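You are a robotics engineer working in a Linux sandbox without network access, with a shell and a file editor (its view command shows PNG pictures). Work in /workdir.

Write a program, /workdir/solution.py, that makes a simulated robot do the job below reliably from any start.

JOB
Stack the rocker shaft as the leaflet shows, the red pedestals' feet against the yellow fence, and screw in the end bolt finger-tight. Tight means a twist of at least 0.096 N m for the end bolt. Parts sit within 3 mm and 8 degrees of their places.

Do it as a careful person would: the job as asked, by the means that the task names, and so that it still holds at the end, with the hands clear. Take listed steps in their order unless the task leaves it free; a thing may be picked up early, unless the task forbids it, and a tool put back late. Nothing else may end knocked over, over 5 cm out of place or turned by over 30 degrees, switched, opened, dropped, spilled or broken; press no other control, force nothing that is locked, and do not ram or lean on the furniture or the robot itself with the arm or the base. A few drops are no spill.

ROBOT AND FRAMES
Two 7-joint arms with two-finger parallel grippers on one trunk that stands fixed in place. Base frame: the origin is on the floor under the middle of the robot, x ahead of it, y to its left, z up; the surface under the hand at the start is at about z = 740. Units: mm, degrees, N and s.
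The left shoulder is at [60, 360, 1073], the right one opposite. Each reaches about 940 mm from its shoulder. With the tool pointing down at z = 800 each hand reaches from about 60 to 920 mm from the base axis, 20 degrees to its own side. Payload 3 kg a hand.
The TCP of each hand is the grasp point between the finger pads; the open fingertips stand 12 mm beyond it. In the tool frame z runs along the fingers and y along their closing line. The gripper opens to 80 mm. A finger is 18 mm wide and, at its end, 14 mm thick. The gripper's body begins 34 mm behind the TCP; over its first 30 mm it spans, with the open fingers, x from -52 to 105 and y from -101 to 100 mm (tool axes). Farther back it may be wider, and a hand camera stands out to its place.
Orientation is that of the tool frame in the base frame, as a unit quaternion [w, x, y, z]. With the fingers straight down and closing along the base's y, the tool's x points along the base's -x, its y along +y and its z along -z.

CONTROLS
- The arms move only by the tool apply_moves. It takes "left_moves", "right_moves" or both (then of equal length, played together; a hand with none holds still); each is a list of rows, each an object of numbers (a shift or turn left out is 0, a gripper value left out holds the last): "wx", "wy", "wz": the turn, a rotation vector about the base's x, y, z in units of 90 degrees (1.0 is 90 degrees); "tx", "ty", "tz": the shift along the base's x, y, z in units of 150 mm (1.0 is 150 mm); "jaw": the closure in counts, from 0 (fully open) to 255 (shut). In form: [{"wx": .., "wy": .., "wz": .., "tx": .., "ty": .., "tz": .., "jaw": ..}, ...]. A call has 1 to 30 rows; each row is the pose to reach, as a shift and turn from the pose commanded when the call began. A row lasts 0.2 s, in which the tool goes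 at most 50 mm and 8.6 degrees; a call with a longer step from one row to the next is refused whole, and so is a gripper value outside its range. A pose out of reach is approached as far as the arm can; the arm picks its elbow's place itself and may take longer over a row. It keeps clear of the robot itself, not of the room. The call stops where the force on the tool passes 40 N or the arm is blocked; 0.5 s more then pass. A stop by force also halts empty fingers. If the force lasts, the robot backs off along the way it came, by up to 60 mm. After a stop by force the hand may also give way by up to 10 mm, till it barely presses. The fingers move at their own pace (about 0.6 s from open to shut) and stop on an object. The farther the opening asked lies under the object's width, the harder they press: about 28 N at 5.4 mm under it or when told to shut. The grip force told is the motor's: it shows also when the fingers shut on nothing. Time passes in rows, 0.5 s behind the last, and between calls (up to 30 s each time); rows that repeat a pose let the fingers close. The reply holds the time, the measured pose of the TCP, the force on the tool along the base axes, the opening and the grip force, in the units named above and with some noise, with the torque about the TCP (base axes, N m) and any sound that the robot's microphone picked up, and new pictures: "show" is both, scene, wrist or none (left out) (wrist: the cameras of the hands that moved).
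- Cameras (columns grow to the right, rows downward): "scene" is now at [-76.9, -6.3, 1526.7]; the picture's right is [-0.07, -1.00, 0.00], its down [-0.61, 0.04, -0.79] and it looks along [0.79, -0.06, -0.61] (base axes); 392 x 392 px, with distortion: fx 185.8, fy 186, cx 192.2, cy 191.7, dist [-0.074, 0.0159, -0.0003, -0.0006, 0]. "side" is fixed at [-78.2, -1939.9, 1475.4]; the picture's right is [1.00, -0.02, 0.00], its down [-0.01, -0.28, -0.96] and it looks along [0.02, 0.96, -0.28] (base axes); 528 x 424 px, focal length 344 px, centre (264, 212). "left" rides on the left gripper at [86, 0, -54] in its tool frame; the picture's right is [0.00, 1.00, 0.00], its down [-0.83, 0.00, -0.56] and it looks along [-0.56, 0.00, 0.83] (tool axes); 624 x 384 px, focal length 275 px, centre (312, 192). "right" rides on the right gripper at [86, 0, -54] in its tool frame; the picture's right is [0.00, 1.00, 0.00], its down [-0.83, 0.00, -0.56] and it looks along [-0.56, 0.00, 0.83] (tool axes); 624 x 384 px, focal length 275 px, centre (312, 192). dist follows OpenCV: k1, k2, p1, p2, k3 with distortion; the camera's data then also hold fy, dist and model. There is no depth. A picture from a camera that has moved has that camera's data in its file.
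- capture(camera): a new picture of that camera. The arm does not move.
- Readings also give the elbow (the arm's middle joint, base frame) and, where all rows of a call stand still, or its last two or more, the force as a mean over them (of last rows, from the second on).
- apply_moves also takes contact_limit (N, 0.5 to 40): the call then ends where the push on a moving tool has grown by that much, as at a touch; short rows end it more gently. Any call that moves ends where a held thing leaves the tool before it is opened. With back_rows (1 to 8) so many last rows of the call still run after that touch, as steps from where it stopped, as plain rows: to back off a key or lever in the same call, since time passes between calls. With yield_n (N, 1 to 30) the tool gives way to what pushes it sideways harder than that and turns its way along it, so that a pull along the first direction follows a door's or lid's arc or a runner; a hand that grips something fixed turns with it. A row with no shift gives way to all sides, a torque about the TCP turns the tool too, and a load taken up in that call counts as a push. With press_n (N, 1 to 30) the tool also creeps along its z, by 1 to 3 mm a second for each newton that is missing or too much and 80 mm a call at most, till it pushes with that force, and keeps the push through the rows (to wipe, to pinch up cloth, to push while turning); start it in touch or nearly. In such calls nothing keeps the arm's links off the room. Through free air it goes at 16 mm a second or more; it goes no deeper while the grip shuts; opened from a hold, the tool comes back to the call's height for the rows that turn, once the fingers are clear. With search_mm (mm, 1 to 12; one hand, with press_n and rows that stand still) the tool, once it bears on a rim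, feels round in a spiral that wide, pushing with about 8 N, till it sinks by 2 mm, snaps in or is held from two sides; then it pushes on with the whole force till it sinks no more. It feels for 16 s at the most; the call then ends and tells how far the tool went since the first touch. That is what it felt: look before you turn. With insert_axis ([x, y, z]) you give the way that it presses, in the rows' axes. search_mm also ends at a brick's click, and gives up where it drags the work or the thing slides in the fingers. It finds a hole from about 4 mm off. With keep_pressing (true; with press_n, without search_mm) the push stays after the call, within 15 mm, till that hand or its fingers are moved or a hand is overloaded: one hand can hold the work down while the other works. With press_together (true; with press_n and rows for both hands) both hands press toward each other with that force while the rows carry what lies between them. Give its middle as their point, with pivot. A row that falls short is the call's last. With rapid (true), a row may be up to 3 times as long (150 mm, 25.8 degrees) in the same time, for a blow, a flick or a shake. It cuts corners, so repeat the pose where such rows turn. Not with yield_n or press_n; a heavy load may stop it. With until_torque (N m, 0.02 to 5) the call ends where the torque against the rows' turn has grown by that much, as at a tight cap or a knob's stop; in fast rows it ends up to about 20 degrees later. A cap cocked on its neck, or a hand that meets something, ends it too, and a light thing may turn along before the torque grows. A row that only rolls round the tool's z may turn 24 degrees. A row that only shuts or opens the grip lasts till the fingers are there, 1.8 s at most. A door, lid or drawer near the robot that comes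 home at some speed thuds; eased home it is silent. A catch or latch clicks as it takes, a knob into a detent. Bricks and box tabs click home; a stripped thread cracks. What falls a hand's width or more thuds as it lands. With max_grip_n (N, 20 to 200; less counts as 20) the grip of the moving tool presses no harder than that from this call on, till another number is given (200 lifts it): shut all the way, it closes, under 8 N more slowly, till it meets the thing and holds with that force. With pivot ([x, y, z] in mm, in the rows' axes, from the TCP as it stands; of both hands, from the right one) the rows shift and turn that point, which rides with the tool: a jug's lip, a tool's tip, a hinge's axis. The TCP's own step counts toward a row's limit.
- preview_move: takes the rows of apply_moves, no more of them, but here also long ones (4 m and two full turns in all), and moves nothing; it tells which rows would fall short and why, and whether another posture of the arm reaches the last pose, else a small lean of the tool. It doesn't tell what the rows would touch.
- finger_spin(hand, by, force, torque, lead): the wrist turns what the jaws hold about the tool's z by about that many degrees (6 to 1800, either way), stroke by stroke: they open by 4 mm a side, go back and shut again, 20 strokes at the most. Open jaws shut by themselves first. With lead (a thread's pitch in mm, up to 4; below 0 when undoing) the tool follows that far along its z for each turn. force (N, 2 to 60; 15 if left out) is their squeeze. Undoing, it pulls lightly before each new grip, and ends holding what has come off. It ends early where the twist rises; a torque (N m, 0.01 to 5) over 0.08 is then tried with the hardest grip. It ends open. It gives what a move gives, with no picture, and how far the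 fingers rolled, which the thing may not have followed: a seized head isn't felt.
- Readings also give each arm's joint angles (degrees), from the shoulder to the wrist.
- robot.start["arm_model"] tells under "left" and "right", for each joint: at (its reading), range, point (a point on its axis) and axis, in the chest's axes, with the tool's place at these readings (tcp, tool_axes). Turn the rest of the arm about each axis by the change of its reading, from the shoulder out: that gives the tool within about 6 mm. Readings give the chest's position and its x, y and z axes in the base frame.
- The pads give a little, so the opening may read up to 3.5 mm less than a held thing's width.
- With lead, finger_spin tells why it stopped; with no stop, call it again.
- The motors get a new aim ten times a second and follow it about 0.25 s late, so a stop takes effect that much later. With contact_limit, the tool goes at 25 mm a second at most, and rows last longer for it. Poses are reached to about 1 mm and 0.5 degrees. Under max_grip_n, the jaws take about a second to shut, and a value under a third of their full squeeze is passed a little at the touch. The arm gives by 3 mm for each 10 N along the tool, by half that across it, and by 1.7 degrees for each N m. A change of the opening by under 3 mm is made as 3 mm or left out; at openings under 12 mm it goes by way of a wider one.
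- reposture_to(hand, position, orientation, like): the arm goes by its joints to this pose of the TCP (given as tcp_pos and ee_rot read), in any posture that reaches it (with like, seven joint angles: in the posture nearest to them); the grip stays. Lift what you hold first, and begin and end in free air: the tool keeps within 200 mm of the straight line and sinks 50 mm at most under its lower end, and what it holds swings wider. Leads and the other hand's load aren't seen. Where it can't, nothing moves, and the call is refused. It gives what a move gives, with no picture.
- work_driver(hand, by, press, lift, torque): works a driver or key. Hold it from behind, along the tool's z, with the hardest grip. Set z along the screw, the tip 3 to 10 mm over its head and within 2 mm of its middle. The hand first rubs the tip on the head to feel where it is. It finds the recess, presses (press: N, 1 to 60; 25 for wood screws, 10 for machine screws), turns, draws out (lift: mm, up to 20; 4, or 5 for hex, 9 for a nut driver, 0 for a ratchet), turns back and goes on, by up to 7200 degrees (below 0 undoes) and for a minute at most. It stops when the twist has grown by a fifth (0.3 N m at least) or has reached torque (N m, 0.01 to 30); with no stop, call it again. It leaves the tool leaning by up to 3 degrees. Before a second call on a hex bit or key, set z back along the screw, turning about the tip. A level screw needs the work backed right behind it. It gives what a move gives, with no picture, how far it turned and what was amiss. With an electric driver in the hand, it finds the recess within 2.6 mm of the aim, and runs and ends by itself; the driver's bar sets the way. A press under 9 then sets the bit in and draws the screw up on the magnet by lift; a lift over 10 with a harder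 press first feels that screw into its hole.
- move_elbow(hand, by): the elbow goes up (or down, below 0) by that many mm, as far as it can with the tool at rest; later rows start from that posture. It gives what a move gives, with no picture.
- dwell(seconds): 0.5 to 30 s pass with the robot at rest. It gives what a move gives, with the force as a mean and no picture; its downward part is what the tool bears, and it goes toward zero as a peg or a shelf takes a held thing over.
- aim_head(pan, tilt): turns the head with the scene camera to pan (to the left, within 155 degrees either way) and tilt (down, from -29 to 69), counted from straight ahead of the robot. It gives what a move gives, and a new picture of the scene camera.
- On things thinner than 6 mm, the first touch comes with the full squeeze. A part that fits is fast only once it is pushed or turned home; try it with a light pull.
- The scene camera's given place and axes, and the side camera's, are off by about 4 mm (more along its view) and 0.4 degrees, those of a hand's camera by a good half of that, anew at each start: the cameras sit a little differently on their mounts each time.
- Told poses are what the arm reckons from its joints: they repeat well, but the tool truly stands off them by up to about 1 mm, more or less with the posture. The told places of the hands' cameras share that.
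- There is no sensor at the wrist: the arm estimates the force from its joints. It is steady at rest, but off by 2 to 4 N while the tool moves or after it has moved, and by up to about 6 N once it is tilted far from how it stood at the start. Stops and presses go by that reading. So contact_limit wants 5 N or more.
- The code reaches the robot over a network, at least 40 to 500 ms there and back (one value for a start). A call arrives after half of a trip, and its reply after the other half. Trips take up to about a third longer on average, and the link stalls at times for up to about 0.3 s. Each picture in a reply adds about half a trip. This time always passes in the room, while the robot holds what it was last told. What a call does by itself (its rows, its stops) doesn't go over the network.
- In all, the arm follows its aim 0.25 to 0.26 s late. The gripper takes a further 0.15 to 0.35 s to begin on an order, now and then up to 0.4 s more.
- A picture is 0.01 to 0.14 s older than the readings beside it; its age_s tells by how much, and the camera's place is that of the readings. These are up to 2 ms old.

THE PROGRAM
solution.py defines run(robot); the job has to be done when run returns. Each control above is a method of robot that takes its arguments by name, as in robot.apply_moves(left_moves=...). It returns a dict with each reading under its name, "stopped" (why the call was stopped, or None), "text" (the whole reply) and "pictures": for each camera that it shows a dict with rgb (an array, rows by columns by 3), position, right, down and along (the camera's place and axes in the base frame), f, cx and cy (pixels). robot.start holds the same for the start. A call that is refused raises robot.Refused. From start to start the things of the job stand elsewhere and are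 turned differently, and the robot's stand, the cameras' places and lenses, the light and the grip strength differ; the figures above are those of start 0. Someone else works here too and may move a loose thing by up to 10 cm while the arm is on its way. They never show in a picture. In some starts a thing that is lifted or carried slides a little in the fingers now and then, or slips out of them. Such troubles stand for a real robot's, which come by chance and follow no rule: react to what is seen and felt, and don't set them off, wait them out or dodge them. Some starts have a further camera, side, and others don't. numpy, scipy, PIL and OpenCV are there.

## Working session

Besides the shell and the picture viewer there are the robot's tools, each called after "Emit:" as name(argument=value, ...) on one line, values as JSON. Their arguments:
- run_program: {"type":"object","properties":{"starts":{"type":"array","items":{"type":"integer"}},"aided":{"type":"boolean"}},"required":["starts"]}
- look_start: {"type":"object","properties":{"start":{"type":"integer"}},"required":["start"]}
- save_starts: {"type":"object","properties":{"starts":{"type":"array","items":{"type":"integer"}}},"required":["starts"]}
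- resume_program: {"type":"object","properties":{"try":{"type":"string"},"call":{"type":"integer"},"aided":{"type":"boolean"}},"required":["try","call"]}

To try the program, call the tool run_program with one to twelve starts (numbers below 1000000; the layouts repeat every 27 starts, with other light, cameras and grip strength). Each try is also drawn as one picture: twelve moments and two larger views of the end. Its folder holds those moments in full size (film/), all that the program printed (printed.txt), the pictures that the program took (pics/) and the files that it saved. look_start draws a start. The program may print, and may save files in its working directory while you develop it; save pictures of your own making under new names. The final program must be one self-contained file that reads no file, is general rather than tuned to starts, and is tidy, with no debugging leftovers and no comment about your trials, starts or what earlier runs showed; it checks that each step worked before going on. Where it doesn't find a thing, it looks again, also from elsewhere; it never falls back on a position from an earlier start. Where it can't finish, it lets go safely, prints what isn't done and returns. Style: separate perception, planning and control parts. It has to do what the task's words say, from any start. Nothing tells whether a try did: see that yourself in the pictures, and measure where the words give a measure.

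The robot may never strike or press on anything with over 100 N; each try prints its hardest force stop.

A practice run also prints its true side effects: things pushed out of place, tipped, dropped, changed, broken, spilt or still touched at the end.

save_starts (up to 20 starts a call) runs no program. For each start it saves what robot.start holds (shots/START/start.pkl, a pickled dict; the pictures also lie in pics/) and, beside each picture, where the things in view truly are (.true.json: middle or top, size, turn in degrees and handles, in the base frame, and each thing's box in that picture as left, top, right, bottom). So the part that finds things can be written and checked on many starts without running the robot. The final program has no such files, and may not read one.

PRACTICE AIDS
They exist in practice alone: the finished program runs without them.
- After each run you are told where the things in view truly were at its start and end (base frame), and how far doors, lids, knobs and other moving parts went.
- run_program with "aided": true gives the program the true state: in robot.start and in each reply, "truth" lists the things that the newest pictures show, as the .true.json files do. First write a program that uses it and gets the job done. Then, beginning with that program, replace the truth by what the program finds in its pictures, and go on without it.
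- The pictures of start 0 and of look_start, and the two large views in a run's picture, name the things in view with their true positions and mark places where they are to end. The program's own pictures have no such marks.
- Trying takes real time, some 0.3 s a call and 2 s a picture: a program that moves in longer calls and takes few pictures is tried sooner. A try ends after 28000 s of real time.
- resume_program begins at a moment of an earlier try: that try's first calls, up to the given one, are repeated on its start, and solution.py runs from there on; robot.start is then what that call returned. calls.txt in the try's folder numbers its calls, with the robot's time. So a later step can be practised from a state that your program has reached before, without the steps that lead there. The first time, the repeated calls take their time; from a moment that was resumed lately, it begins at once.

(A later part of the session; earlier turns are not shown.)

```bash
cd /workdir && cat src/d_fit.py src/e_find.py
```

```text
# ======================================================================================================
# Perception: the exact pose of one thing
# ======================================================================================================


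def hidden(kind, points, eye):
    """Which points the thing itself covers, all in the thing's frame."""
    rays = (eye - points) / np.linalg.norm(eye - points, axis=1, keepdims=True)
    spots = points[:, None] + np.array([0.3, 1.5, 3, 5, 8, 12, 17])[:, None] * rays[:, None]
    covered = np.zeros(spots.shape[:2], bool)
    for hull, (_, bottom, top) in zip(kind.hulls, kind.slabs):
        inside = (spots[..., :2] @ hull[:, :2].T + hull[:, 2]).max(-1) < -0.3
        covered |= inside & (spots[..., 2] > bottom - 0.01) & (spots[..., 2] < top + 0.01)
    above = points[:, 2:] > kind.slabs[0][2] - 0.01
    return (covered & ~above).any(1)


def visible_edges(thing, eye):
    """Points on the edges that a camera at `eye` sees of the thing, and their tangents, in the thing's frame."""
    eye = (eye - thing.place) @ thing.axes
    kind, pieces = thing.kind, []
    for (points, tangents), (outline, bottom, top) in zip(kind.rims, kind.slabs):
        facing = np.cross(eye - points, tangents)[:, 2] > 0
        for z, open_to_eye in ((top, eye[2] > top), (bottom, eye[2] < bottom)):
            shown = facing | open_to_eye
            pieces.append((points[shown] + (z - top) * UP, tangents[shown]))
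        sides = np.roll(outline, -1, 0) - outline
        facing = (eye[0] - outline[:, 0]) * sides[:, 1] > (eye[1] - outline[:, 1]) * sides[:, 0]
        for corner in outline[facing != np.roll(facing, 1)]:
            if (top - bottom) * np.linalg.norm(eye[:2] - corner) > 3 * abs(eye[2]):
                heights = np.arange(bottom + 1.5, top - 1, max(2.5, (top - bottom) / 30))
                pieces.append((np.r_[corner, 0] + heights[:, None] * UP, np.tile(UP, (len(heights), 1))))
    if kind.bore:
        pieces.append(along_outline(circle(kind.bore), kind.slabs[0][2], 2.5))
    for start, end, radius in kind.rods:
        start, axis = np.array(start, float), np.subtract(end, start)
        across = np.cross(axis, eye - start)
        shares = np.linspace(0.15, 0.85, max(3, int(np.linalg.norm(axis) / 2)))[:, None]
        for side in (-radius, radius):
            pieces.append((start + shares * axis + side * across / np.linalg.norm(across),
                           np.tile(axis / np.linalg.norm(axis), (len(shares), 1))))
    points, tangents = joined(*pieces)
    shown = ~hidden(kind, points, eye)
    return points[shown], tangents[shown]


def match_thing(views, guess, shifts, yaws=(0,), tilts=(0,)):
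    """Of these changes to the guessed pose, the one whose edges lie best on those of the pictures."""
    best = (-np.inf, guess)
    for yaw, tilt in product(yaws, tilts):
        thing, score = replace(guess, yaw=guess.yaw + yaw, tilt=guess.tilt + tilt), 0
        for view in views:
            points, tangents = visible_edges(thing, view.eye)
            normals = normals_of(*(view.project(thing.world(p)) for p in (points, points + 0.1 * tangents)))
            pixels = view.project(thing.world(points) + shifts[:, None])
            doubled = np.c_[normals[:, 0] ** 2 - normals[:, 1] ** 2, 2 * normals[:, 0] * normals[:, 1]]
            score = score + sum(view.lookup(image, pixels) * share for image, share in zip(view.grain, doubled.T)).mean(1)
        if score.max() > best[0]:
            best = (score.max(), replace(thing, place=thing.place + shifts[score.argmax()]))
    return best[1], best[0] / len(views)


def fit_thing(views, guess, spread):
    """Fine pose of a thing; `spread` tells how far x, y, z, yaw and tilt may stray.  Also the share of edges found."""
    edges = [visible_edges(guess, view.eye) for view in views]

    def posed(change):
        return replace(guess, place=guess.place + change[:3], yaw=guess.yaw + change[3], tilt=guess.tilt + change[4])

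    def model(change):
        thing = posed(change)
        return [(view.project(thing.world(points)), view.project(thing.world(points + 0.1 * tangents)))
                for view, (points, tangents) in zip(views, edges)]

    change, share = fit_edges([view.contrast for view in views], model, np.zeros(5), np.array(spread, float),
                              (3, 1.5, 1.5), 0.08, usable=lambda k, pixels: views[k].lookup(views[k].clear, pixels))
    return posed(change), share

# ======================================================================================================
# Perception: finding the stand and the things on the table
# ======================================================================================================

MAP_CORNER, MAP_SHAPE, MAP_CELL = np.array([315.0, -660.0]), (470, 880), 1.5


def find_stand(views):
    """The stand to within a few mm, by its yellow fence and its grey plate; None if the views don't show it."""
    fence = grid([32, 37], span(18, 9), np.arange(45, FENCE_TOP, 20))
    inner, outer = (along_outline(PLATE * scale, PLATE_TOP, 16)[0] for scale in (0.92, 1.08))
    colours = [(view.colour("yellow"), view.colour("grey")) for view in views]

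    def scores(places, yaw):
        def seen(view, image, points):
            return view.lookup(image, view.project(places[:, None] + points @ rot_z(yaw).T)).mean(1)
        return np.mean([seen(view, yellow, fence) + seen(view, grey, inner) - seen(view, grey, outer)
                        for view, (yellow, grey) in zip(views, colours)], 0)

    places = grid(np.arange(450, 920, 5), span(350, 5), [TABLE])
    places = places[scores(places, 0).argmax()] + grid(span(24, 2), span(24, 2), [0])
    yaws = span(30, 3)
    table = np.array([scores(places, yaw) for yaw in yaws])
    turn, place = np.unravel_index(table.argmax(), table.shape)
    return Thing(STAND, places[place], yaws[turn]) if table.max() > 0.4 else None


def find_shaft_end(views, stand):
    """The middle of the shaft's end face, from close views; None if they don't show it."""
    guess = Thing(SHAFT_END, stand.place + SHAFT_TOP * UP)
    guess, score = match_thing(views, guess, grid(span(8, 0.5), span(8, 0.5), span(3, 1)))
    return fit_thing(views, guess, (3, 3, 3, 0.01, 0.01))[0].place if score > 0.4 else None


def map_cells(places):
    return (np.asarray(places)[..., :2] - MAP_CORNER) / MAP_CELL


def paint(mask, outline, value=1):
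    cv2.fillPoly(mask, [np.round(outline[:, ::-1] * 8).astype(np.int32)], value, shift=3)


def footprint(kind):
    """Outlines that together cover what a thing hides of the table."""
    boxes = [rectangle(min(a[0], b[0]), max(a[0], b[0]), a[1] - r, a[1] + r) for a, b, r in kind.rods if a[2] == b[2]]
    return [outline for outline, _, _ in kind.slabs] + boxes


def grown(mask, reach):
    return cv2.distanceTransform((mask == 0).astype(np.uint8), cv2.DIST_L2, 5) * MAP_CELL <= reach


class TableMap:
    """Several views laid onto level planes, in which they agree only on what truly is at that height."""

    def __init__(self, views, stand, stacked):
        self.views, self.stand = views, stand
        self.blind = [view.finger_mask(2) for view in views]
        tall = (prism(FENCE * 1.08, 0, FENCE_TOP + 3), prism(circle(SHAFT_RADIUS + 2), 0, SHAFT_TOP + 3),
                prism(rectangle(-16, 30, -40, 30), COLLAR_TOP, COLLAR_TOP + stacked) * bool(stacked))
        for (view, blind), corners in product(zip(views, self.blind), tall):
            view.fill(blind, view.project(stand.world(corners)))

    def layers(self, image_of, z):
        """For each view its image as it lies on the plane at height z; nan where the view shows nothing."""
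        layers = []
        for view, blind in zip(self.views, self.blind):
            places = np.c_[view.eye[:2] + rectangle(-30, 30, -30, 30), np.full(4, z)]
            warp = cv2.getPerspectiveTransform(map_cells(places)[:, ::-1].astype(np.float32), view.project(places).astype(np.float32))
            image = np.where(blind, np.nan, image_of(view)).astype(np.float32)
            layers.append(cv2.warpPerspective(image, warp, MAP_SHAPE[::-1], borderValue=np.nan,
                                              flags=cv2.INTER_LINEAR | cv2.WARP_INVERSE_MAP))
        return np.sort(layers, 0)

    def agreed(self, image_of, z, share):
        """The value that this share of the views, of those that see the place, stays under."""
        layers = self.layers(image_of, z)
        rank = np.maximum(np.isfinite(layers).sum(0, keepdims=True) - 1, 0) * share
        low, high = (np.take_along_axis(layers, step(rank).astype(int), 0)[0] for step in (np.floor, np.ceil))
        return np.nan_to_num((low + high) / 2)

    def colour(self, name, z):
        solid = self.agreed(lambda view: view.colour("any"), z, 0.1)
        return solid if name == "any" else np.minimum(solid, self.agreed(lambda view: view.colour(name), z, 0.7))

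    def best_views(self, place, count=4):
        """The nearest views that have a clear sight of this place."""
        spots = place + grid(span(20, 10), span(20, 10), [10])

        def cost(pair):
            view, blind = pair
            return np.linalg.norm(view.eye - place) + 1000 * np.mean(~view.lookup(blind == 0, view.project(spots)))
        pairs = sorted(zip(self.views, self.blind), key=cost)
        return [view for view, _ in pairs[:count] if cost((view, _)) < cost(pairs[0]) + 300]

    def sample(self, image_of, points):
        """For each view that sees most of these points, the median of its image there."""
        values = []
        for view, blind in zip(self.views, self.blind):
            pixels = view.project(points)
            seen = view.lookup(blind == 0, pixels)
            if seen.mean() > 0.6:
                values.append(np.median(view.lookup(image_of(view), pixels)[seen]))
        return np.array(values or [0.0])


def template(kind, yaw):
    """Weights that sum up a colour map over the thing, less the same over a band round it."""
    reach = int((max(np.linalg.norm(outline, axis=1).max() for outline in footprint(kind)) + 9) / MAP_CELL)
    body, bore = (np.zeros((2 * reach + 1,) * 2, np.uint8) for _ in range(2))
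    for outline in footprint(kind):
        paint(body, outline @ rot_z(yaw)[:2, :2].T / MAP_CELL + reach)
    if kind.bore:
        paint(bore, circle(kind.bore - 1) / MAP_CELL + reach)
    inside = ~grown(1 - body, 1.6) & (bore == 0) | (body > 0) & (bore == 0) & kind.round
    band = grown(body, 7) & ~grown(body, 1.6)
    return (inside / inside.sum() - band / band.sum()).astype(np.float32)


def search(image, kind, z, least):
    """The places in a colour map where a thing of this kind may lie, best first."""
    yaws = [0] if kind.round or kind is BOLT else np.arange(0, 180, 2) if kind is RACK else np.arange(0, 360, 6)
    templates = [template(kind, yaw) for yaw in yaws]
    reach, found = len(templates[0]), []
    _, _, boxes, _ = cv2.connectedComponentsWithStats(grown(image > 0.4, 5).astype(np.uint8))
    for left, top, width, height, area in boxes[1:]:
        if area < 0.5 * np.sum(templates[0] > 0):
            continue
        corner = np.maximum([top - reach // 2, left - reach // 2], 0)
        patch = image[corner[0]:top + height + reach // 2, corner[1]:left + width + reach // 2]
        scores = np.array([cv2.filter2D(patch, -1, weights, borderType=cv2.BORDER_CONSTANT) for weights in templates])
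        best = scores.max(0)
        for row, column in np.argwhere((best == cv2.dilate(best, np.ones((9, 9)))) & (best > least)):
            place = np.r_[MAP_CORNER + MAP_CELL * (corner + [row, column]), z]
            found.append((best[row, column], Thing(kind, place, wrap(yaws[scores[:, row, column].argmax()]))))
    return [thing for _, thing in sorted(found, key=lambda pair: -pair[0])]


def covered_by(thing):
    mask = np.zeros(MAP_SHAPE, np.uint8)
    for outline in footprint(thing.kind) if thing.upright else [None]:
        corners = map_cells(thing.world(thing.kind.corners if outline is None else prism(outline, 0, 0)))
        paint(mask, corners[ConvexHull(corners).vertices])
    return mask > 0


def find_surroundings(table_map):
    """The part of the map that is not table top, and points along the feet of the leaflets."""
    solid = (table_map.colour("any", TABLE) > 0.5) & ~grown(covered_by(table_map.stand), 25)
    unseen = np.isnan(table_map.layers(lambda view: view.light, TABLE)[0]) & ~grown(covered_by(table_map.stand), 25)
    large = cv2.morphologyEx(cv2.medianBlur((solid | unseen).astype(np.uint8), 5), cv2.MORPH_OPEN, np.ones((61, 61)),
                             borderType=cv2.BORDER_REPLICATE)
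    first = int(map_cells(table_map.stand.place)[0])
    behind = (large * solid)[first:]
    feet = [(first + behind[:, column].argmax(), column) for column in range(0, MAP_SHAPE[1], 3)
            if behind[:, column].any() and not behind[:40, column].any()]
    return large > 0, MAP_CORNER + MAP_CELL * np.reshape(feet, (-1, 2))


def confirm(views, rough):
    """The pose that the edges in these views give to a roughly placed thing, and how well they agree."""
    kind = rough.kind
    turns = span(3, 1.5) if kind is RACK else span(12, 6) if not rough.upright else \
        [0] if kind.round else span(24, 12) if kind is BOLT else span(12, 6)
    thing, _ = match_thing(views, rough, grid(span(9, 1.5), span(9, 1.5), [0]), turns)
    return match_thing(views, thing, grid(span(1, 0.5), span(1, 0.5), [0]), np.array(turns) / 4)


def any_pose(views, kind, spot):
    """The best of all the poses in which a thing may lie on about this spot."""
    shifts = grid(span(14, 2), span(14, 2), [0])
    trials = [match_thing(views[:2], resting(kind, spot, yaw, *fall), shifts) for fall in ((0, 0), *kind.falls)
              for yaw in range(-180, 180, 360 if kind.round and not fall[0] else 15)]
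    trials.sort(key=lambda trial: -trial[1])
    return max((confirm(views, thing) for thing, _ in trials[:4]), key=lambda trial: trial[1])


class Finder:
    """Explains the table map thing by thing."""

    def __init__(self, table_map, surroundings):
        self.map = table_map
        border = grown(surroundings, 40)
        border[int(map_cells(table_map.stand.place)[0] + 60 / MAP_CELL):] = False
        self.floors = {TABLE: ~(border | grown(surroundings, 6) | grown(covered_by(table_map.stand), 1.5))}
        self.things = []

    def keep_best(self, trials, count, least):
        kept = []
        for thing, score in sorted(trials, key=lambda trial: -trial[1]):
            if len(kept) < count and score > least and self.floors[thing.floor][covered_by(thing)].mean() > 0.55:
                thing.score = score
                kept.append(thing)
                for free in self.floors.values():
                    free &= ~grown(covered_by(thing), 2)
        self.things += kept
        return kept

    def collect(self, kind, count, height):
        """Keep up to `count` things of this kind; they show best at this height above what they lie on."""
        if count <= 0:
            return []
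        images = {floor: self.map.colour(kind.colour if floor == TABLE else kind.colour.replace("any", "grey"), floor + height)
                  for floor in self.floors}

        def roughs(shape, least, most):
            return [(rough, self.map.best_views(rough.place)) for floor, image in images.items()
                    for rough in search(image * self.floors[floor], shape, floor, least)[:most]]

        trials = [confirm(views, rough) for rough, views in roughs(kind, 0.25 if kind.round else 0.4, 3 * count + 3)]
        kept = self.keep_best(trials, count, kind.sure)
        if len(kept) < count:
            trials = [any_pose(views, kind, rough.place) for rough, views in roughs(SPRING, 0.15, count - len(kept) + 1)]
            kept += self.keep_best(trials, count - len(kept), 0.2)
        return kept

    def top(self, channel, thing, radius):
        """What each view shows in this channel on a circle round the bore."""
        points = thing.middle + np.c_[circle(radius), np.full(24, thing.kind.height / 2)]
        return self.map.sample(lambda view: getattr(view, channel), points)

    def collect_from_pegs(self, rack):
        self.floors[TABLE + RACK_TOP] = grown(covered_by(rack), 14)
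        for place in rack.world(PEGS):
            views, shifts = self.map.best_views(place), grid(span(3, 0.5), span(3, 0.5), [0])
            peg = Thing(RING, place)
            duller = np.median(self.top("warm", peg, 20)) - np.median(self.top("warm", peg, 10)) > 0.06
            thing, score = match_thing(views, Thing(WASHER if duller else RING, place), shifts)
            thing.score = score
            if score > thing.kind.sure:
                self.things.append(thing)
                self.floors[TABLE + RACK_TOP] &= ~grown(covered_by(thing), 6)

    def tell_rockers_apart(self, rockers, blacks, silvers):
        """Glare can make a black rocker look pale, so each counts as dark as its darkest view."""
        shades = [self.top("light", rocker, 9.8).min() for rocker in rockers]
        for rank, index in enumerate(np.argsort(shades)):
            black = rank < blacks if len(rockers) == blacks + silvers else shades[index] < -0.32
            rockers[index].kind = BLACK_ROCKER if black else SILVER_ROCKER


def find_things(table_map, surroundings, wanted):
    """The rack, and of each kind as many parts as the list `wanted` holds, if the map shows so many."""
    finder = Finder(table_map, surroundings)
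    finder.collect(PEDESTAL, wanted.count(PEDESTAL), 18)
    for rack in finder.collect(RACK, 1, 12):
        finder.collect_from_pegs(rack)
    finder.collect(SPRING, wanted.count(SPRING), 15)
    blacks, silvers = wanted.count(BLACK_ROCKER), wanted.count(SILVER_ROCKER)
    finder.tell_rockers_apart(finder.collect(BLACK_ROCKER, blacks + silvers, 12), blacks, silvers)
    for kind, height in ((BANJO, 9), (RING, 4), (BOLT, 14), (WASHER, 4)):
        finder.collect(kind, wanted.count(kind) - sum(thing.kind is kind for thing in finder.things), height)
    return finder.things
```

```bash
cd /workdir && cat src/f_reach.py src/h_arm.py
```

```text
# ======================================================================================================
# Planning: what an arm reaches and what it would touch
# ======================================================================================================

SIDE = {"left": 1, "right": -1}
# Boxes in the right tool's frame that hold the gripper's body, its plug, its camera with the bracket, and
# the handle on the wrist.  The left hand is its mirror image.
BODY_BOXES = np.array([((-22, 22), (-102, 102), (-108, -34)), ((-52, -22), (-17, 17), (-78, -38)),
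                       ((77, 106), (-14, 14), (-76, -44)), ((22, 85), (-8, 8), (-108, -66)),
                       ((-38, 38), (-90, 0), (-146, -106))], float)
FINGER_GAP, BODY_GAP, ARM_GAP = 1.2, 4.0, 6.0  # what each should keep from anything
WRIST_HEIGHT, WRIST_OFFSET, ARM_LENGTH = 212.0, 88.0, 716.0
OTHER_ARM = 340.0  # from the middle plane to an arm that is parked
AMPLE = 30.0       # more room than this isn't counted


class ArmModel:
    """The kinematics of one arm.  Like the robot, it follows a path with the least change of its joints."""

    def __init__(self, start, hand):
        model, chest = start["arm_model"][hand], np.array(start["chest axes"], float).T
        origin = np.array(start["chest position"], float)
        self.hand, self.zero, self.limits = hand, np.array(model["at"]), np.array(model["range"]) + [4, -4]
        self.limits[3, 0] = 34  # the elbow stays bent
        self.points, self.tcp = (np.array(model[name]) @ chest.T + origin for name in ("point", "tcp"))
        self.shoulder = self.points[1]
        self.lines = np.array([unit(chest @ axis) for axis in model["axis"]])
        self.axes = Rotation.from_matrix(chest @ np.array(model["tool_axes"]).T).as_matrix()
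        self.inward = -SIDE[hand] * np.sign(self.lines[5, 1])
        self.forward = np.sign(self.lines[4] @ (self.points[5] - self.points[3]))

    def frames(self, joints):
        turns = Rotation.from_rotvec(self.lines * (joints - self.zero)[:, None], degrees=True).as_matrix()
        turn, shift, points, lines = np.eye(3), np.zeros(3), [], []
        for point, line, own in zip(self.points, self.lines, turns):
            points.append(turn @ point + shift)
            lines.append(turn @ line)
            turn = turn @ own
            shift = points[-1] - turn @ point
        return turn @ self.tcp + shift, turn @ self.axes, np.array(points), np.array(lines)

    def follow(self, joints, pose):
        """The joints with which it arrives at a nearby pose, and spheres that hold the arm there; None if it can't."""
        goal = tool_axes(*pose[3:])
        for _ in range(14):
            tcp, axes, points, lines = self.frames(joints)
            turn = goal @ axes.T
            miss = np.r_[(pose[:3] - tcp) / 300, (turn - turn.T)[[2, 0, 1], [1, 2, 0]] / 2]
            if np.abs(miss).max() < 0.004:
                return joints, self.spheres(pose, points[5], -self.forward * lines[4], self.inward * lines[5])
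            slopes = np.vstack([np.cross(lines, tcp - points).T / 300, lines.T])
            change = slopes.T @ np.linalg.solve(slopes @ slopes.T + 0.0005 * np.eye(6), miss)
            joints = np.clip(joints + np.degrees(change) / max(1, np.abs(change).max() / 0.4), *self.limits.T)
        return None

    def stretched(self, pose):
        """How much reach it has to spare at a far pose, and spheres that roughly hold the arm there."""
        along = tool_axes(*pose[3:])[:, 2]
        top = pose[:3] - WRIST_HEIGHT * along
        across = unit(np.cross(along, self.shoulder - top))
        wrist = top + WRIST_OFFSET * np.cross(across, along)
        spheres = self.spheres(pose, wrist, unit(self.shoulder - wrist), -SIDE[self.hand] * across)
        return ARM_LENGTH - np.linalg.norm(self.shoulder - wrist), spheres

    @staticmethod
    def spheres(pose, wrist, back, inward):
        forearm = np.array([(0, 0), (0, 45), (0, 78), (70, 85), (140, 70), (210, 15), (280, 0)]) @ [back, inward]
        flange = tool_point(pose, np.outer([125, 165, 205, 245], -UP))
        return np.vstack([wrist + forearm, flange]), np.array([55, 56, 52, 42, 44, 62, 60, 47, 46, 46, 48])


def mirrored(boxes):
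    return np.stack([boxes[:, 0], -boxes[:, 1, ::-1], boxes[:, 2]], 1)


def hand_boxes(hand, opening):
    """Boxes that hold the fingers (the first six) and the rest of the hand, and the gap that each should keep."""
    finger = np.array(FINGER_BOXES, float) + [[0], [opening / 2], [0]]
    boxes = np.vstack([finger, mirrored(finger), BODY_BOXES if hand == "right" else mirrored(BODY_BOXES)])
    return boxes, np.r_[[FINGER_GAP] * 6, [BODY_GAP] * len(BODY_BOXES)]


def hand_depths(hand, pose, opening):
    """How far each box of the hand, with its gap, reaches below the TCP."""
    boxes, gaps = hand_boxes(hand, opening)
    return (boxes * -tool_axes(*pose[3:])[2][:, None]).max(2).sum(1) + gaps


def bulk(thing):
    return thing.world({RACK: RACK_BULK, STAND: STAND_BULK}.get(thing.kind, thing.kind).cloud)


def leaflet_bulk(feet):
    """Points on the faces of the leaflets, and some way behind them."""
    rises = np.outer(np.arange(0, LEAFLET_HEIGHT + 1, 11), [LEAFLET_LEAN, 0, 1])
    faces = np.c_[feet[::2], np.full(len(feet[::2]), TABLE)][:, None] + rises
    return np.vstack([faces.reshape(-1, 3), *(faces[::2, ::2].reshape(-1, 3) + [depth, 0, 0] for depth in (20, 40, 60))])


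class Obstacles:
    """The table and some of what stands on it, as points.  Room is what is left beyond the gaps to be kept."""

    def __init__(self, clouds):
        self.points = np.vstack(clouds)
        self.tree = cKDTree(self.points)

    def hand_room(self, hand, pose, opening):
        axes = tool_axes(*pose[3:])
        boxes, gaps = hand_boxes(hand, opening)
        near = (self.points[self.tree.query_ball_point(pose[:3] - 70 * axes[:, 2], 145)] - pose[:3]) @ axes
        beyond = np.abs(near[:, None] - boxes.mean(2)) - np.ptp(boxes, axis=2) / 2
        distances = np.linalg.norm(np.maximum(beyond, 0), axis=2) + np.minimum(beyond.max(2), 0)
        return min((distances - gaps).min(initial=AMPLE), pose[2] - hand_depths(hand, pose, opening).max() - TABLE)

    def arm_room(self, hand, centres, radii):
        distances = np.min([self.tree.query(centres)[0], centres[:, 2] - TABLE, SIDE[hand] * centres[:, 1] + OTHER_ARM], 0)
        return (distances - radii).min() - ARM_GAP

    def distance(self, points):
        return self.tree.query(points)[0].min()

    def trace(self, model, joints, stops, opening, load=None, least=-0.01):
        """The joints at the end of a way through these poses and the least room on it; None if that is under `least`.

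        `load` holds points of a carried thing in the tool frame."""
        room = AMPLE
        for start, end in zip(stops, stops[1:]):
            for pose in between(start, end, 25, 15):
                reached = model.follow(joints, pose)
                if reached is None:
                    return None
                joints, spheres = reached
                room = min(room, self.arm_room(model.hand, *spheres), self.hand_room(model.hand, pose, opening))
                if load is not None:
                    room = min(room, self.distance(tool_point(pose, load)) - BODY_GAP)
                if room < least:
                    return None
        return joints, room

# ======================================================================================================
# Control: one arm
# ======================================================================================================

FREE_STEP, CARRY_STEP, TURN_STEP = 45.0, 30.0, 8.0  # per row of a call


class Arm:
    """Moves one hand through poses and keeps track of its readings."""

    def __init__(self, robot, hand):
        self.robot, self.hand = robot, hand
        self.reply = robot.start
        self.mount_error = np.zeros(6)
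        self.pose = np.zeros(6)
        self.take_measured_pose()

    def reading(self, name):
        return np.array(self.reply[f"{self.hand}_{name}"], float)

    @property
    def opening(self):
        return float(self.reading("grip_width"))

    @property
    def joints(self):
        return self.reading("joint angles")

    def measured(self):
        axes = Rotation.from_quat(np.roll(self.reading("ee_rot"), -1)).as_matrix()
        yaw = self.pose[3] + wrap(np.degrees(np.arctan2(-axes[0, 1], axes[1, 1])) - self.pose[3])
        pitch, roll = np.degrees([np.arctan2(-axes[2, 0], -axes[2, 2]), np.arcsin(axes[2, 1])])
        return np.r_[self.reading("tcp_pos"), yaw, pitch, roll], axes

    def take_measured_pose(self):
        self.pose, self.axes = self.measured()

    def play(self, poses, opening=None, look=False, **options):
        """Run one row for each pose.  Tells whether the hand got to the end."""
        for first in range(0, len(poses), 30):
            chunk, rows = poses[first:first + 30], []
            for pose in chunk:
                turn = Rotation.from_matrix(tool_axes(*pose[3:]) @ self.axes.T).as_rotvec(degrees=True)
                values = np.r_[(pose[:3] - self.pose[:3]) / 150, turn / 90]
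                rows.append(dict(zip(("tx", "ty", "tz", "wx", "wy", "wz"), map(float, values))))
                if opening is not None:
                    rows[-1]["jaw"] = float(np.clip(255 * (1 - opening / 80), 0, 255))
            show = "wrist" if look and first + 30 >= len(poses) else "none"
            self.reply = self.robot.apply_moves(**{self.hand + "_moves": rows}, show=show, **options)
            began = self.pose
            self.pose, self.axes = chunk[-1].copy(), tool_axes(*chunk[-1][3:])
            miss = self.measured()[0] - self.pose
            if self.reply["stopped"] or np.linalg.norm(miss[:3]) > 7 or np.abs(miss[3:]).max() > 4:
                place = self.reading("tcp_pos")
                self.pose = min([began, *chunk], key=lambda pose: np.linalg.norm(pose[:3] - place))
                self.take_measured_pose()
                return False
        return True

    def move(self, *stops, step=FREE_STEP, turn=TURN_STEP, about=(0, 0, 0), rest=0, **options):
        poses = [self.pose]
        for stop in stops:
            poses += between(poses[-1], stop, step, turn, about)
        return self.play(poses[1:] + poses[-1:] * rest, **options)

    def settle(self, pose, **options):
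        """In free air, take out what is left between the measured pose and this one."""
        self.take_measured_pose()
        return self.move(pose, rest=1, **options)

    def set_opening(self, opening):
        self.play([self.pose], opening)
        return self.opening

    def view(self):
        """The picture of the last reply, or else a new one."""
        if self.hand not in (self.reply.get("pictures") or {}):
            self.play([self.pose], look=True)
        return View(self.reply, self.hand, self.mount_error)
```

```bash
cd /workdir && cat src/g_plan.py
```

```text
# ======================================================================================================
# Planning: holds
# ======================================================================================================

MIDDLE_YAW = {"left": -72.0, "right": 72.0}  # of what each wrist can turn


@dataclass(frozen=True, eq=False)
class Hold:
    """How a hand meets a part: this point of the part's frame lies at this point of the tool's frame."""
    point: tuple
    at: tuple
    width: float          # of the part between the pads
    turn: float = 180.0   # the hand's yaw less the part's
    pitch: float = 0.0    # the hand's, when the part is upright
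    roll: float = 0.0
    opening: float = 80.0

    def pose(self, thing, near_yaw):
        yaw = near_yaw + wrap(thing.yaw + self.turn - near_yaw)
        return hand_pose(thing.world(self.point), (yaw, self.pitch - self.lean(thing), self.roll), self.at)

    def lean(self, thing):
        return np.cos(np.radians(self.turn)) * thing.tilt

    def turned(self, thing, turn, pitch, **changes):
        """This hold with the hand at that pitch as the thing lies now."""
        hold = replace(self, turn=turn, **changes)
        return replace(hold, pitch=pitch + hold.lean(thing))


def around(middles, offsets):
    return tuple(middle + offset for offset in offsets for middle in middles)


ANY_TURN = tuple(range(0, 360, 15))
ROCKER_GRIPS = ((Hold((0, -5, 7), (0, 0, 6.5), 68.1), (180, 0)),
                (Hold((0, 0, 7), (0, 0, 6.5), 24.4), around((90, 270), (0, -15, 15))))
# For each kind its grips with the turns that suit them.  The first one takes a part down the shaft.
GRIPS = {
    BLACK_ROCKER: ROCKER_GRIPS,
    SILVER_ROCKER: ROCKER_GRIPS,
    PEDESTAL: ((Hold((25.5, 0, 8.5), (7.5, 0, 9.5), 37.3), (180,)),
               (Hold((22, 0, 9), (0, 0, 6.5), 37.3), (0, 180)),
               (Hold((8.5, 0, 9), (0, 0, 6.5), 42.5), (90, 270))),
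    BANJO: ((Hold((0, 0, 5), (0, 0, 8.5), 25.8), around((180, 0), (0, -20, 20, -40, 40))),),
    SPRING: ((Hold((0, 0, 10), (0, 0, 5), 20.2), ANY_TURN),),
    RING: ((Hold((0, 0, 2.5), (0, 0, 5.5), 21.6), ANY_TURN),),
    WASHER: ((Hold((0, 0, 2), (0, 0, 7.5), 26.5), ANY_TURN),),
    BOLT: ((Hold((0, 0, 17), (0, 0, 9), 17.5), tuple(range(30, 360, 60))),),
}
SHAFT_PITCHES, CARRY_PITCHES = (0, -15), (0, -12, 10, -24, 20, -35, -44)
PITCH_RANGE = (-46, 25)  # of a hand whose fingers are down on the table


def shaft_grips(thing):
    """The grips, turns and pitches with which a thing can go straight to its place in the stack."""
    grip, turns = GRIPS[thing.kind][0]
    if thing.upright:
        for pitch in SHAFT_PITCHES[:1 if thing.kind is BOLT else None]:
            yield from ((grip, turn, pitch) for turn in (turns if thing.kind.round or thing.kind is BOLT else turns[:1]))


def righted_tilt(thing):
    """The tilt at which to set a thing down, as near to upright as one turn of the hand gets it."""
    least = max(0, thing.tilt - np.ptp(PITCH_RANGE) - 3)
    return min([tilt for tilt, _ in thing.kind.falls if least <= tilt < thing.tilt - 30 and least > 20] or [least])


def carry_grips(thing):
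    """The grips, turns and pitches with which a thing can be set down elsewhere, upright if it has fallen over."""
    if thing.upright:
        for pitch, (grip, turns) in product(CARRY_PITCHES, GRIPS[thing.kind]):
            yield from ((grip, turn, pitch) for turn in turns)
        return
    across = (rot_z(-thing.spin) @ [0, 1, 0])
    low, high = np.sort(thing.kind.corners @ across)[[0, -1]]
    middle = thing.kind.cloud.mean(0) * [1, 1, 0] + thing.kind.height / 2 * UP
    grip = Hold(middle + ((low + high) / 2 - middle @ across) * across, (0, 0, 7), high - low - 1)
    spare = np.ptp(PITCH_RANGE) - (thing.tilt - righted_tilt(thing))
    for share in (0.5, 0.2, 0.8):
        yield grip, 0, PITCH_RANGE[0] + share * spare
        yield grip, 180, PITCH_RANGE[1] - share * spare


def clear_of_floor(hand, hold, things):
    """The hold, taken nearer to the fingertips if they would else touch what one of these things lies on."""
    for thing in things:
        pose = hold.pose(thing, 0)
        floor = thing.floor if thing.floor < TABLE + RACK_TOP + 3 else TABLE + RACK_TOP
        lift = max(0, floor + hand_depths(hand, pose, hold.opening)[:6].max() - pose[2])
        hold = replace(hold, at=hold.at + lift * -tool_axes(*pose[3:])[2])
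    return hold


def pressing_points(thing, way):
    """Points of the thing's frame where a fingertip can press on it to drag it that way, the handiest first."""
    way = np.asarray(way, float)
    if not thing.upright:
        return [(np.r_[thing.middle[:2], thing.world(thing.kind.corners)[:, 2].max()] - thing.place) @ thing.axes]
    if thing.kind is SPRING:  # it would tip over unless it is held down by its trailing rim
        return [-8.5 * way @ thing.axes + thing.kind.height * UP]
    points = []
    for outline, _, top in thing.kind.slabs[-1 if thing.kind is BOLT else 0:]:
        outward = outline - outline.mean(0)
        inset = outline - 4.5 * outward / np.linalg.norm(outward, axis=1, keepdims=True)
        points.append(np.c_[inset, np.full(len(inset), top)])
    points = np.vstack(points)
    best = [np.argmax(thing.world(points) @ rot_z(angle) @ way) for angle in (0, -50, 50)]
    return list(points[list(dict.fromkeys(best))])


def pressing_hold(thing, point, yaw, pitch, roll, opening):
    """The hold in which the lowest corner of the fingers is on that point of the thing."""
    opening = np.clip(opening, 0, 80)
    corners = grid([-8.5, 8.5], [-opening / 2 - 14.5, opening / 2 + 14.5], [11])
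    corner = corners[(corners @ tool_axes(yaw, pitch, roll)[2]).argmin()]
    return Hold(point, corner, 0, roll=roll, opening=opening).turned(thing, yaw - thing.yaw, pitch)


# ======================================================================================================
# Planning: actions
# ======================================================================================================

TRANSIT = TABLE + SHAFT_TOP + 40  # a TCP this high takes the hand and its load over everything
HOVER, NEAR = 90.0, 35.0          # heights over a part from which the hand looks at it
SQUEEZE = -5.0                    # the room that a slow hand may make do with, if there is no other way


@dataclass
class Action:
    """A hand's visit to a part, to stack it, to carry it off or to drag it off."""
    purpose: str
    hand: str
    thing: Thing
    hold: Hold
    way: list             # from the hand's post to above the part
    room: float           # the least on that way
    pose: np.ndarray      # at the part
    joints: np.ndarray    # at the part
    target: Thing = None  # where the part ends, if on the table
    onward: list = None   # from the part to its target


@dataclass
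class Threading:
    """The poses that take a held part onto the shaft and down to its seat."""
    target: Thing
    above: np.ndarray
    on: np.ndarray
    swing: list
    release: np.ndarray
    away: np.ndarray


class Planner:
    def __init__(self, models, scene):
        self.models, self.scene = models, scene
        self.joints = {}  # of each arm at its post

    def post(self, hand):
        """Where a hand starts and ends each action: before the shaft's end, its camera looking straight down."""
        stand = self.scene.stand
        return np.r_[stand.world([-75, 0, TRANSIT - TABLE]), stand.yaw - 180 * SIDE[hand], -CAMERA_TILT, 0]

    def obstacles(self, without=None, parts=True):
        scene = self.scene
        things = [thing for thing in scene.things if thing is not without and (parts or thing.kind is RACK)]
        return Obstacles([leaflet_bulk(scene.leaflets), *map(bulk, [scene.stand, *scene.stack, *things])])

    def hands_for(self, thing):
        return sorted(HANDS, key=lambda hand: np.linalg.norm(self.models[hand].shoulder - thing.place))

    # ---- ways ----

    def ways_up(self, hand, pose):
        """Ways from a pose near the table to the hand's post."""
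        inward = unit((self.models[hand].shoulder - pose[:3]) * [1, 1, 0])
        backward = -tool_axes(*pose[3:])[:, 2] * [1, 1, 0]
        hub = np.array([520, 220 * SIDE[hand], TRANSIT, pose[3], 0, 0])
        for shift in (0 * inward, 250 * backward, 70 * inward, 120 * np.array([0, SIDE[hand], 0]), 140 * inward):
            top = at_height(moved(pose, shift), max(TRANSIT, pose[2]))
            yield [pose, top, self.post(hand)]
            yield [pose, top, hub, self.post(hand)]

    def way_home(self, hand, joints, pose, opening):
        """The roomiest way to the post from wherever the hand is, and its room."""
        obstacles, best = self.obstacles(), ([at_height(pose, max(TRANSIT, pose[2])), self.post(hand)], -AMPLE)
        for first in (pose, moved(pose, NEAR * UP), moved(pose, -60 * tool_axes(*pose[3:])[:, 2])):
            start = obstacles.trace(self.models[hand], joints, [pose, first], opening, least=SQUEEZE)
            for way in self.ways_up(hand, first) if start else ():
                traced = obstacles.trace(self.models[hand], start[0], way, opening, least=best[1] + 2)
                if traced:
                    best = way, traced[1]
                if best[1] > AMPLE / 2:
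                    return best
        return best

    def visit(self, purpose, hand, thing, hold, obstacles, least=-0.01):
        """The action that brings the hand to this hold, or None if there is no way."""
        model, pose = self.models[hand], hold.pose(thing, MIDDLE_YAW[hand])
        if model.stretched(pose)[0] < 0 or obstacles.hand_room(hand, pose, hold.opening) < least:
            return None
        hover = moved(pose, HOVER * UP)
        load = None if purpose == "drag" else (bulk(thing) - pose[:3]) @ tool_axes(*pose[3:])
        for way in self.ways_up(hand, hover):
            above = obstacles.trace(model, self.joints[hand], way[::-1], hold.opening, load, least)
            if above:
                down = obstacles.trace(model, above[0], [hover, pose], hold.opening, least=least)
                return down and Action(purpose, hand, thing, hold, way[::-1], above[1], pose, down[0])
        return None

    def gripping(self, purpose, thing, grips, obstacles):
        """The actions that take a thing with one of these grips, roughly the safest first."""
        holds = []
        for hand, (rank, (grip, turn, pitch)), margin in product(self.hands_for(thing), enumerate(grips), (14, 7)):
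            hold = grip.turned(thing, turn, pitch, opening=min(80, grip.width + margin))
            hold = clear_of_floor(hand, hold, [thing, replace(thing, place=thing.place)])
            pose = hold.pose(thing, MIDDLE_YAW[hand])
            reach = self.models[hand].stretched(pose)[0]
            if reach > 0 and hold.at[2] < 11.6 and obstacles.hand_room(hand, pose, hold.opening) > -0.01:
                room = obstacles.hand_room(hand, moved(pose, 6 * UP), hold.opening)
                awkward = abs(pose[3] - 1.7 * MIDDLE_YAW[hand]) / 40 + max(0, 60 - reach) / 10
                holds.append((abs(pitch) / 4 - min(room, 6) - margin / 2 + awkward + rank / 100, hand, hold))
        for _, hand, hold in sorted(holds, key=lambda entry: entry[0])[:30]:
            action = self.visit(purpose, hand, thing, hold, obstacles)
            if action:
                yield action

    # ---- stacking ----

    def threading(self, hand, kind, hold):
        """How a part in this hold goes from the hand's post to its seat; None if it can't."""
        scene, model, end = self.scene, self.models[hand], self.scene.shaft_ends[hand]
        obstacles, post = self.obstacles(), self.post(hand)
        bottom = end[2] - 1 if kind is BOLT else scene.seat + end[2] - TABLE - SHAFT_TOP
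        # The last two are taken from the side, where no rocker arm lies under the fingers.
        facing = post[3] + 90 * SIDE[hand] * (kind in (WASHER, BOLT))
        yaw = facing - hold.turn if kind.round or kind is BOLT else scene.stand.yaw
        target = Thing(kind, np.r_[end[:2], bottom], yaw)
        seated = hold.pose(target, facing)

        def pose(rise, pitch=hold.pitch):
            return hand_pose(target.world(hold.point) + rise * UP, (seated[3], pitch, 0), hold.at)

        def clear(pose, away):
            return min(obstacles.hand_room(hand, *state) for state in product((pose, moved(pose, away / 3)), (hold.width, hold.opening))) >= 0

        top = end[2] - bottom
        swung, backward = -84 if kind is PEDESTAL else -75, rot_z(seated[3]) @ [60, 0, 15]
        for pitch, away, most in ((hold.pitch, 40 * UP, 11), (swung, backward, 50)):
            for fall in np.arange(0.5, min(most, max(top - 3, 1)), 1.5):
                release = pose(fall, pitch)
                if not clear(release, away):
                    continue
                depth = max(top - min(9.5 + kind.height, 17 + kind.height / 2), fall)
                swing = [] if pitch == hold.pitch else [pose(depth, pitch - 4), pose(depth, pitch)]
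                plan = Threading(target, pose(top + 6), pose(depth), swing, release, moved(release, away))
                stops = [post, at_height(plan.above, TRANSIT), plan.on, *swing[1:], release]
                down = obstacles.trace(model, self.joints[hand], stops, hold.width)
                if down and obstacles.trace(model, down[0], [release, plan.away, post], hold.opening):
                    return plan
                if not obstacles.trace(model, self.joints[hand], stops[:-1], hold.width):
                    break
        return None

    def stacking(self, thing, obstacles):
        """An action that takes this part straight to the shaft, or None."""
        known = {}
        for action in self.gripping("stack", thing, list(shaft_grips(thing)), obstacles):
            key = action.hand, action.hold.pitch
            if key not in known:
                known[key] = self.threading(action.hand, thing.kind, action.hold)
            if known[key]:
                return action
        return None

    # ---- making room ----

    def free_spots(self, hand, thing):
        """Places on the table with room all round, those handy for this hand first."""
        spots = self.scene.spots
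        spots = spots[spots[:, 0] < self.scene.stand.place[0] - 90]
        room = self.obstacles(thing).tree.query(spots)[0]
        cost = np.linalg.norm(spots[:, :2] - [510, 170 * SIDE[hand]], axis=1) + 8 * np.maximum(75 - room, 0)
        chosen = []
        for spot in spots[np.argsort(cost)]:
            if len(chosen) < 3 and all(np.linalg.norm(spot - other) > 90 for other in chosen):
                chosen.append(spot)
        return chosen

    def setting_down(self, hand, thing, hold, joints, starts, obstacles):
        """Where a held thing can be put so that it is easy to take again, and the way there from one of the starts."""
        model, around_it = self.models[hand], self.obstacles(thing)
        yaws = sorted(range(0, 360, 45), key=lambda yaw: abs(wrap(yaw + hold.turn - starts[0][0][3])))
        for spot, yaw in product(self.free_spots(hand, thing), yaws):
            target = resting(thing.kind, spot, yaw, 0 if thing.upright else righted_tilt(thing), thing.spin)
            pose = hold.pose(target, MIDDLE_YAW[hand])
            pose = moved(pose, max(0.5, TABLE + hand_depths(hand, pose, hold.opening).max() - pose[2]) * UP)
            hover = moved(pose, HOVER * UP)
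            load = (bulk(target) - pose[:3]) @ tool_axes(*pose[3:])
            if around_it.hand_room(hand, pose, hold.opening) < -0.01:
                continue
            for start, top in product(starts, (hover, at_height(hover, TRANSIT))):
                over = obstacles.trace(model, joints, [*start, top, hover], hold.width, load)
                if over and around_it.trace(model, over[0], [hover, pose], hold.opening):
                    if not target.upright or self.stacking(replace(target, tilt=0), around_it):
                        return target, [*start, top, hover, pose]
                    break
        return None

    def carrying(self, thing, obstacles):
        """Actions that carry a part to a free place."""
        for action in islice(self.gripping("carry", thing, list(carry_grips(thing)), obstacles), 6):
            joints = self.models[action.hand].follow(action.joints, action.way[-1])
            starts = [action.way[:-2:-1], action.way[:-3:-1], action.way[:0:-1]]
            found = joints and self.setting_down(action.hand, thing, action.hold, joints[0], starts, obstacles)
            if found:
                yield replace(action, target=found[0], onward=found[1])

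    def pressing(self, hand, thing, obstacles):
        """Holds in which a fingertip is on a part, found by a search for the roomiest pose; with their room."""
        model = self.models[hand]

        def room(point, values):
            hold = pressing_hold(thing, point, *values)
            pose = hold.pose(thing, MIDDLE_YAW[hand])
            reach, spheres = model.stretched(pose)
            return min(reach - 2, obstacles.hand_room(hand, pose, hold.opening) if reach > -40 else 0, obstacles.arm_room(hand, *spheres))

        def cost(values, point):
            return -min(room(point, values), 10) + np.abs(values[1:3]).sum() / 50 + max(0, abs(values[0] - MIDDLE_YAW[hand]) - 165)

        trials = grid(MIDDLE_YAW[hand] + span(160, 20), np.arange(-55, 35, 14), span(48, 12) + 3, [0, 80])
        points = pressing_points(thing, [0, SIDE[hand], 0])
        starts = sorted(((cost(values, point), values, point) for point in points for values in trials), key=lambda trial: trial[0])
        tried = []
        for _, values, point in starts:
            if len(tried) < 8 and all(np.abs(values - other).max() > 25 for other in tried):
                tried.append(values)
                simplex = values + np.r_[np.zeros((1, 4)), 7 * np.eye(4)]
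                best = minimize(cost, values, (point,), "Nelder-Mead", options=dict(initial_simplex=simplex, maxfev=160)).x
                yield room(point, best), hand, pressing_hold(thing, point, *best)

    def dragging(self, thing, obstacles):
        """Actions that drag a part out of a corner where the fingers can't close on it."""
        holds = [entry for hand in HANDS for entry in self.pressing(hand, thing, obstacles) if entry[0] > SQUEEZE]
        shifts = sorted(grid([0, -25, -50, -80, 20], [150, 120, 90, 60, 35], [0]), key=lambda shift: 0.6 * shift[0] - shift[1])
        cloud = bulk(thing)
        for room, hand, hold in sorted(holds, key=lambda entry: -entry[0]):
            least = max(min(room - 3, 0), SQUEEZE)
            action = self.visit("drag", hand, thing, hold, obstacles, least)
            for shift in np.multiply(shifts, [1, SIDE[hand], 0]) if action else ():
                onward = [action.pose, moved(action.pose, shift), moved(action.pose, shift + NEAR * UP)]
                gap = min(obstacles.distance(cloud + share * shift) for share in np.linspace(0.05, 1, 20))
                if gap > min(3, obstacles.distance(cloud) - 1) and obstacles.trace(self.models[hand], action.joints, onward, hold.opening, least=least):
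                    yield replace(action, target=replace(thing, place=thing.place + shift), onward=onward)
                    break

    def in_the_way(self, action):
        """The loose parts that the hand, or the part that it drags, would touch."""
        hand, hold, thing = action.hand, action.hold, action.thing
        stops = [action.way[-1], *(action.onward if action.purpose == "drag" else [action.pose])]
        shift = action.target.place - thing.place if action.purpose == "drag" else 0
        swept = np.vstack([bulk(thing) + share * shift for share in np.linspace(0, 1, 20)])
        found = []
        for other in self.scene.things:
            if other is not thing and other.kind is not RACK:
                alone = Obstacles([bulk(other)])
                if alone.distance(swept) < 3 * (action.purpose == "drag") or \
                        not alone.trace(self.models[hand], action.joints, [action.pose, *stops], hold.opening, least=SQUEEZE * 0.2):
                    found.append(other)
        return found

    def freeing(self, thing, waiting=()):
        """The next action that helps to get this part into the open: on the part itself or on one in its way."""
        action = next(self.carrying(thing, self.obstacles(thing)), None)
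        if action:
            return action
        fixed, options = self.obstacles(thing, parts=False), []
        for action in chain(islice(self.carrying(thing, fixed), 2), islice(self.dragging(thing, fixed), 4)):
            blockers = self.in_the_way(action)
            if not blockers:
                return action
            options.append(blockers)
            if action.purpose == "carry" and not waiting:
                break
        for blocker in dict.fromkeys(chain(*sorted(options, key=len))):
            action = blocker not in waiting and len(waiting) < 3 and self.freeing(blocker, (*waiting, thing))
            if action:
                return action
        return None

    def cornered(self):
        """The parts behind the stand, which get harder to reach as the stack grows; the outermost first."""
        stand = self.scene.stand
        places = {thing: (thing.middle - stand.place) @ stand.axes for thing in self.scene.things if thing.kind is not RACK}
        return sorted((thing for thing, (x, y, _) in places.items() if x > 55 and abs(y) < 75), key=lambda thing: -abs(places[thing][1]))

    def next_action(self, kind):
        """What to do next so that a part of this kind gets onto the shaft; None if nothing helps."""
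        for thing in self.cornered() if not self.scene.stack else ():
            action = self.freeing(thing)
            if action:
                return action
        # Parts at the front go first: they are in the way of the hand while the stack is low.
        things = sorted((thing for thing in self.scene.things if thing.kind is kind),
                        key=lambda thing: np.linalg.norm(thing.place - self.scene.stand.world([-150, 0, 0])))
        actions = chain((self.stacking(thing, self.obstacles(thing)) for thing in things), map(self.freeing, things))
        return next(filter(None, actions), None)
```

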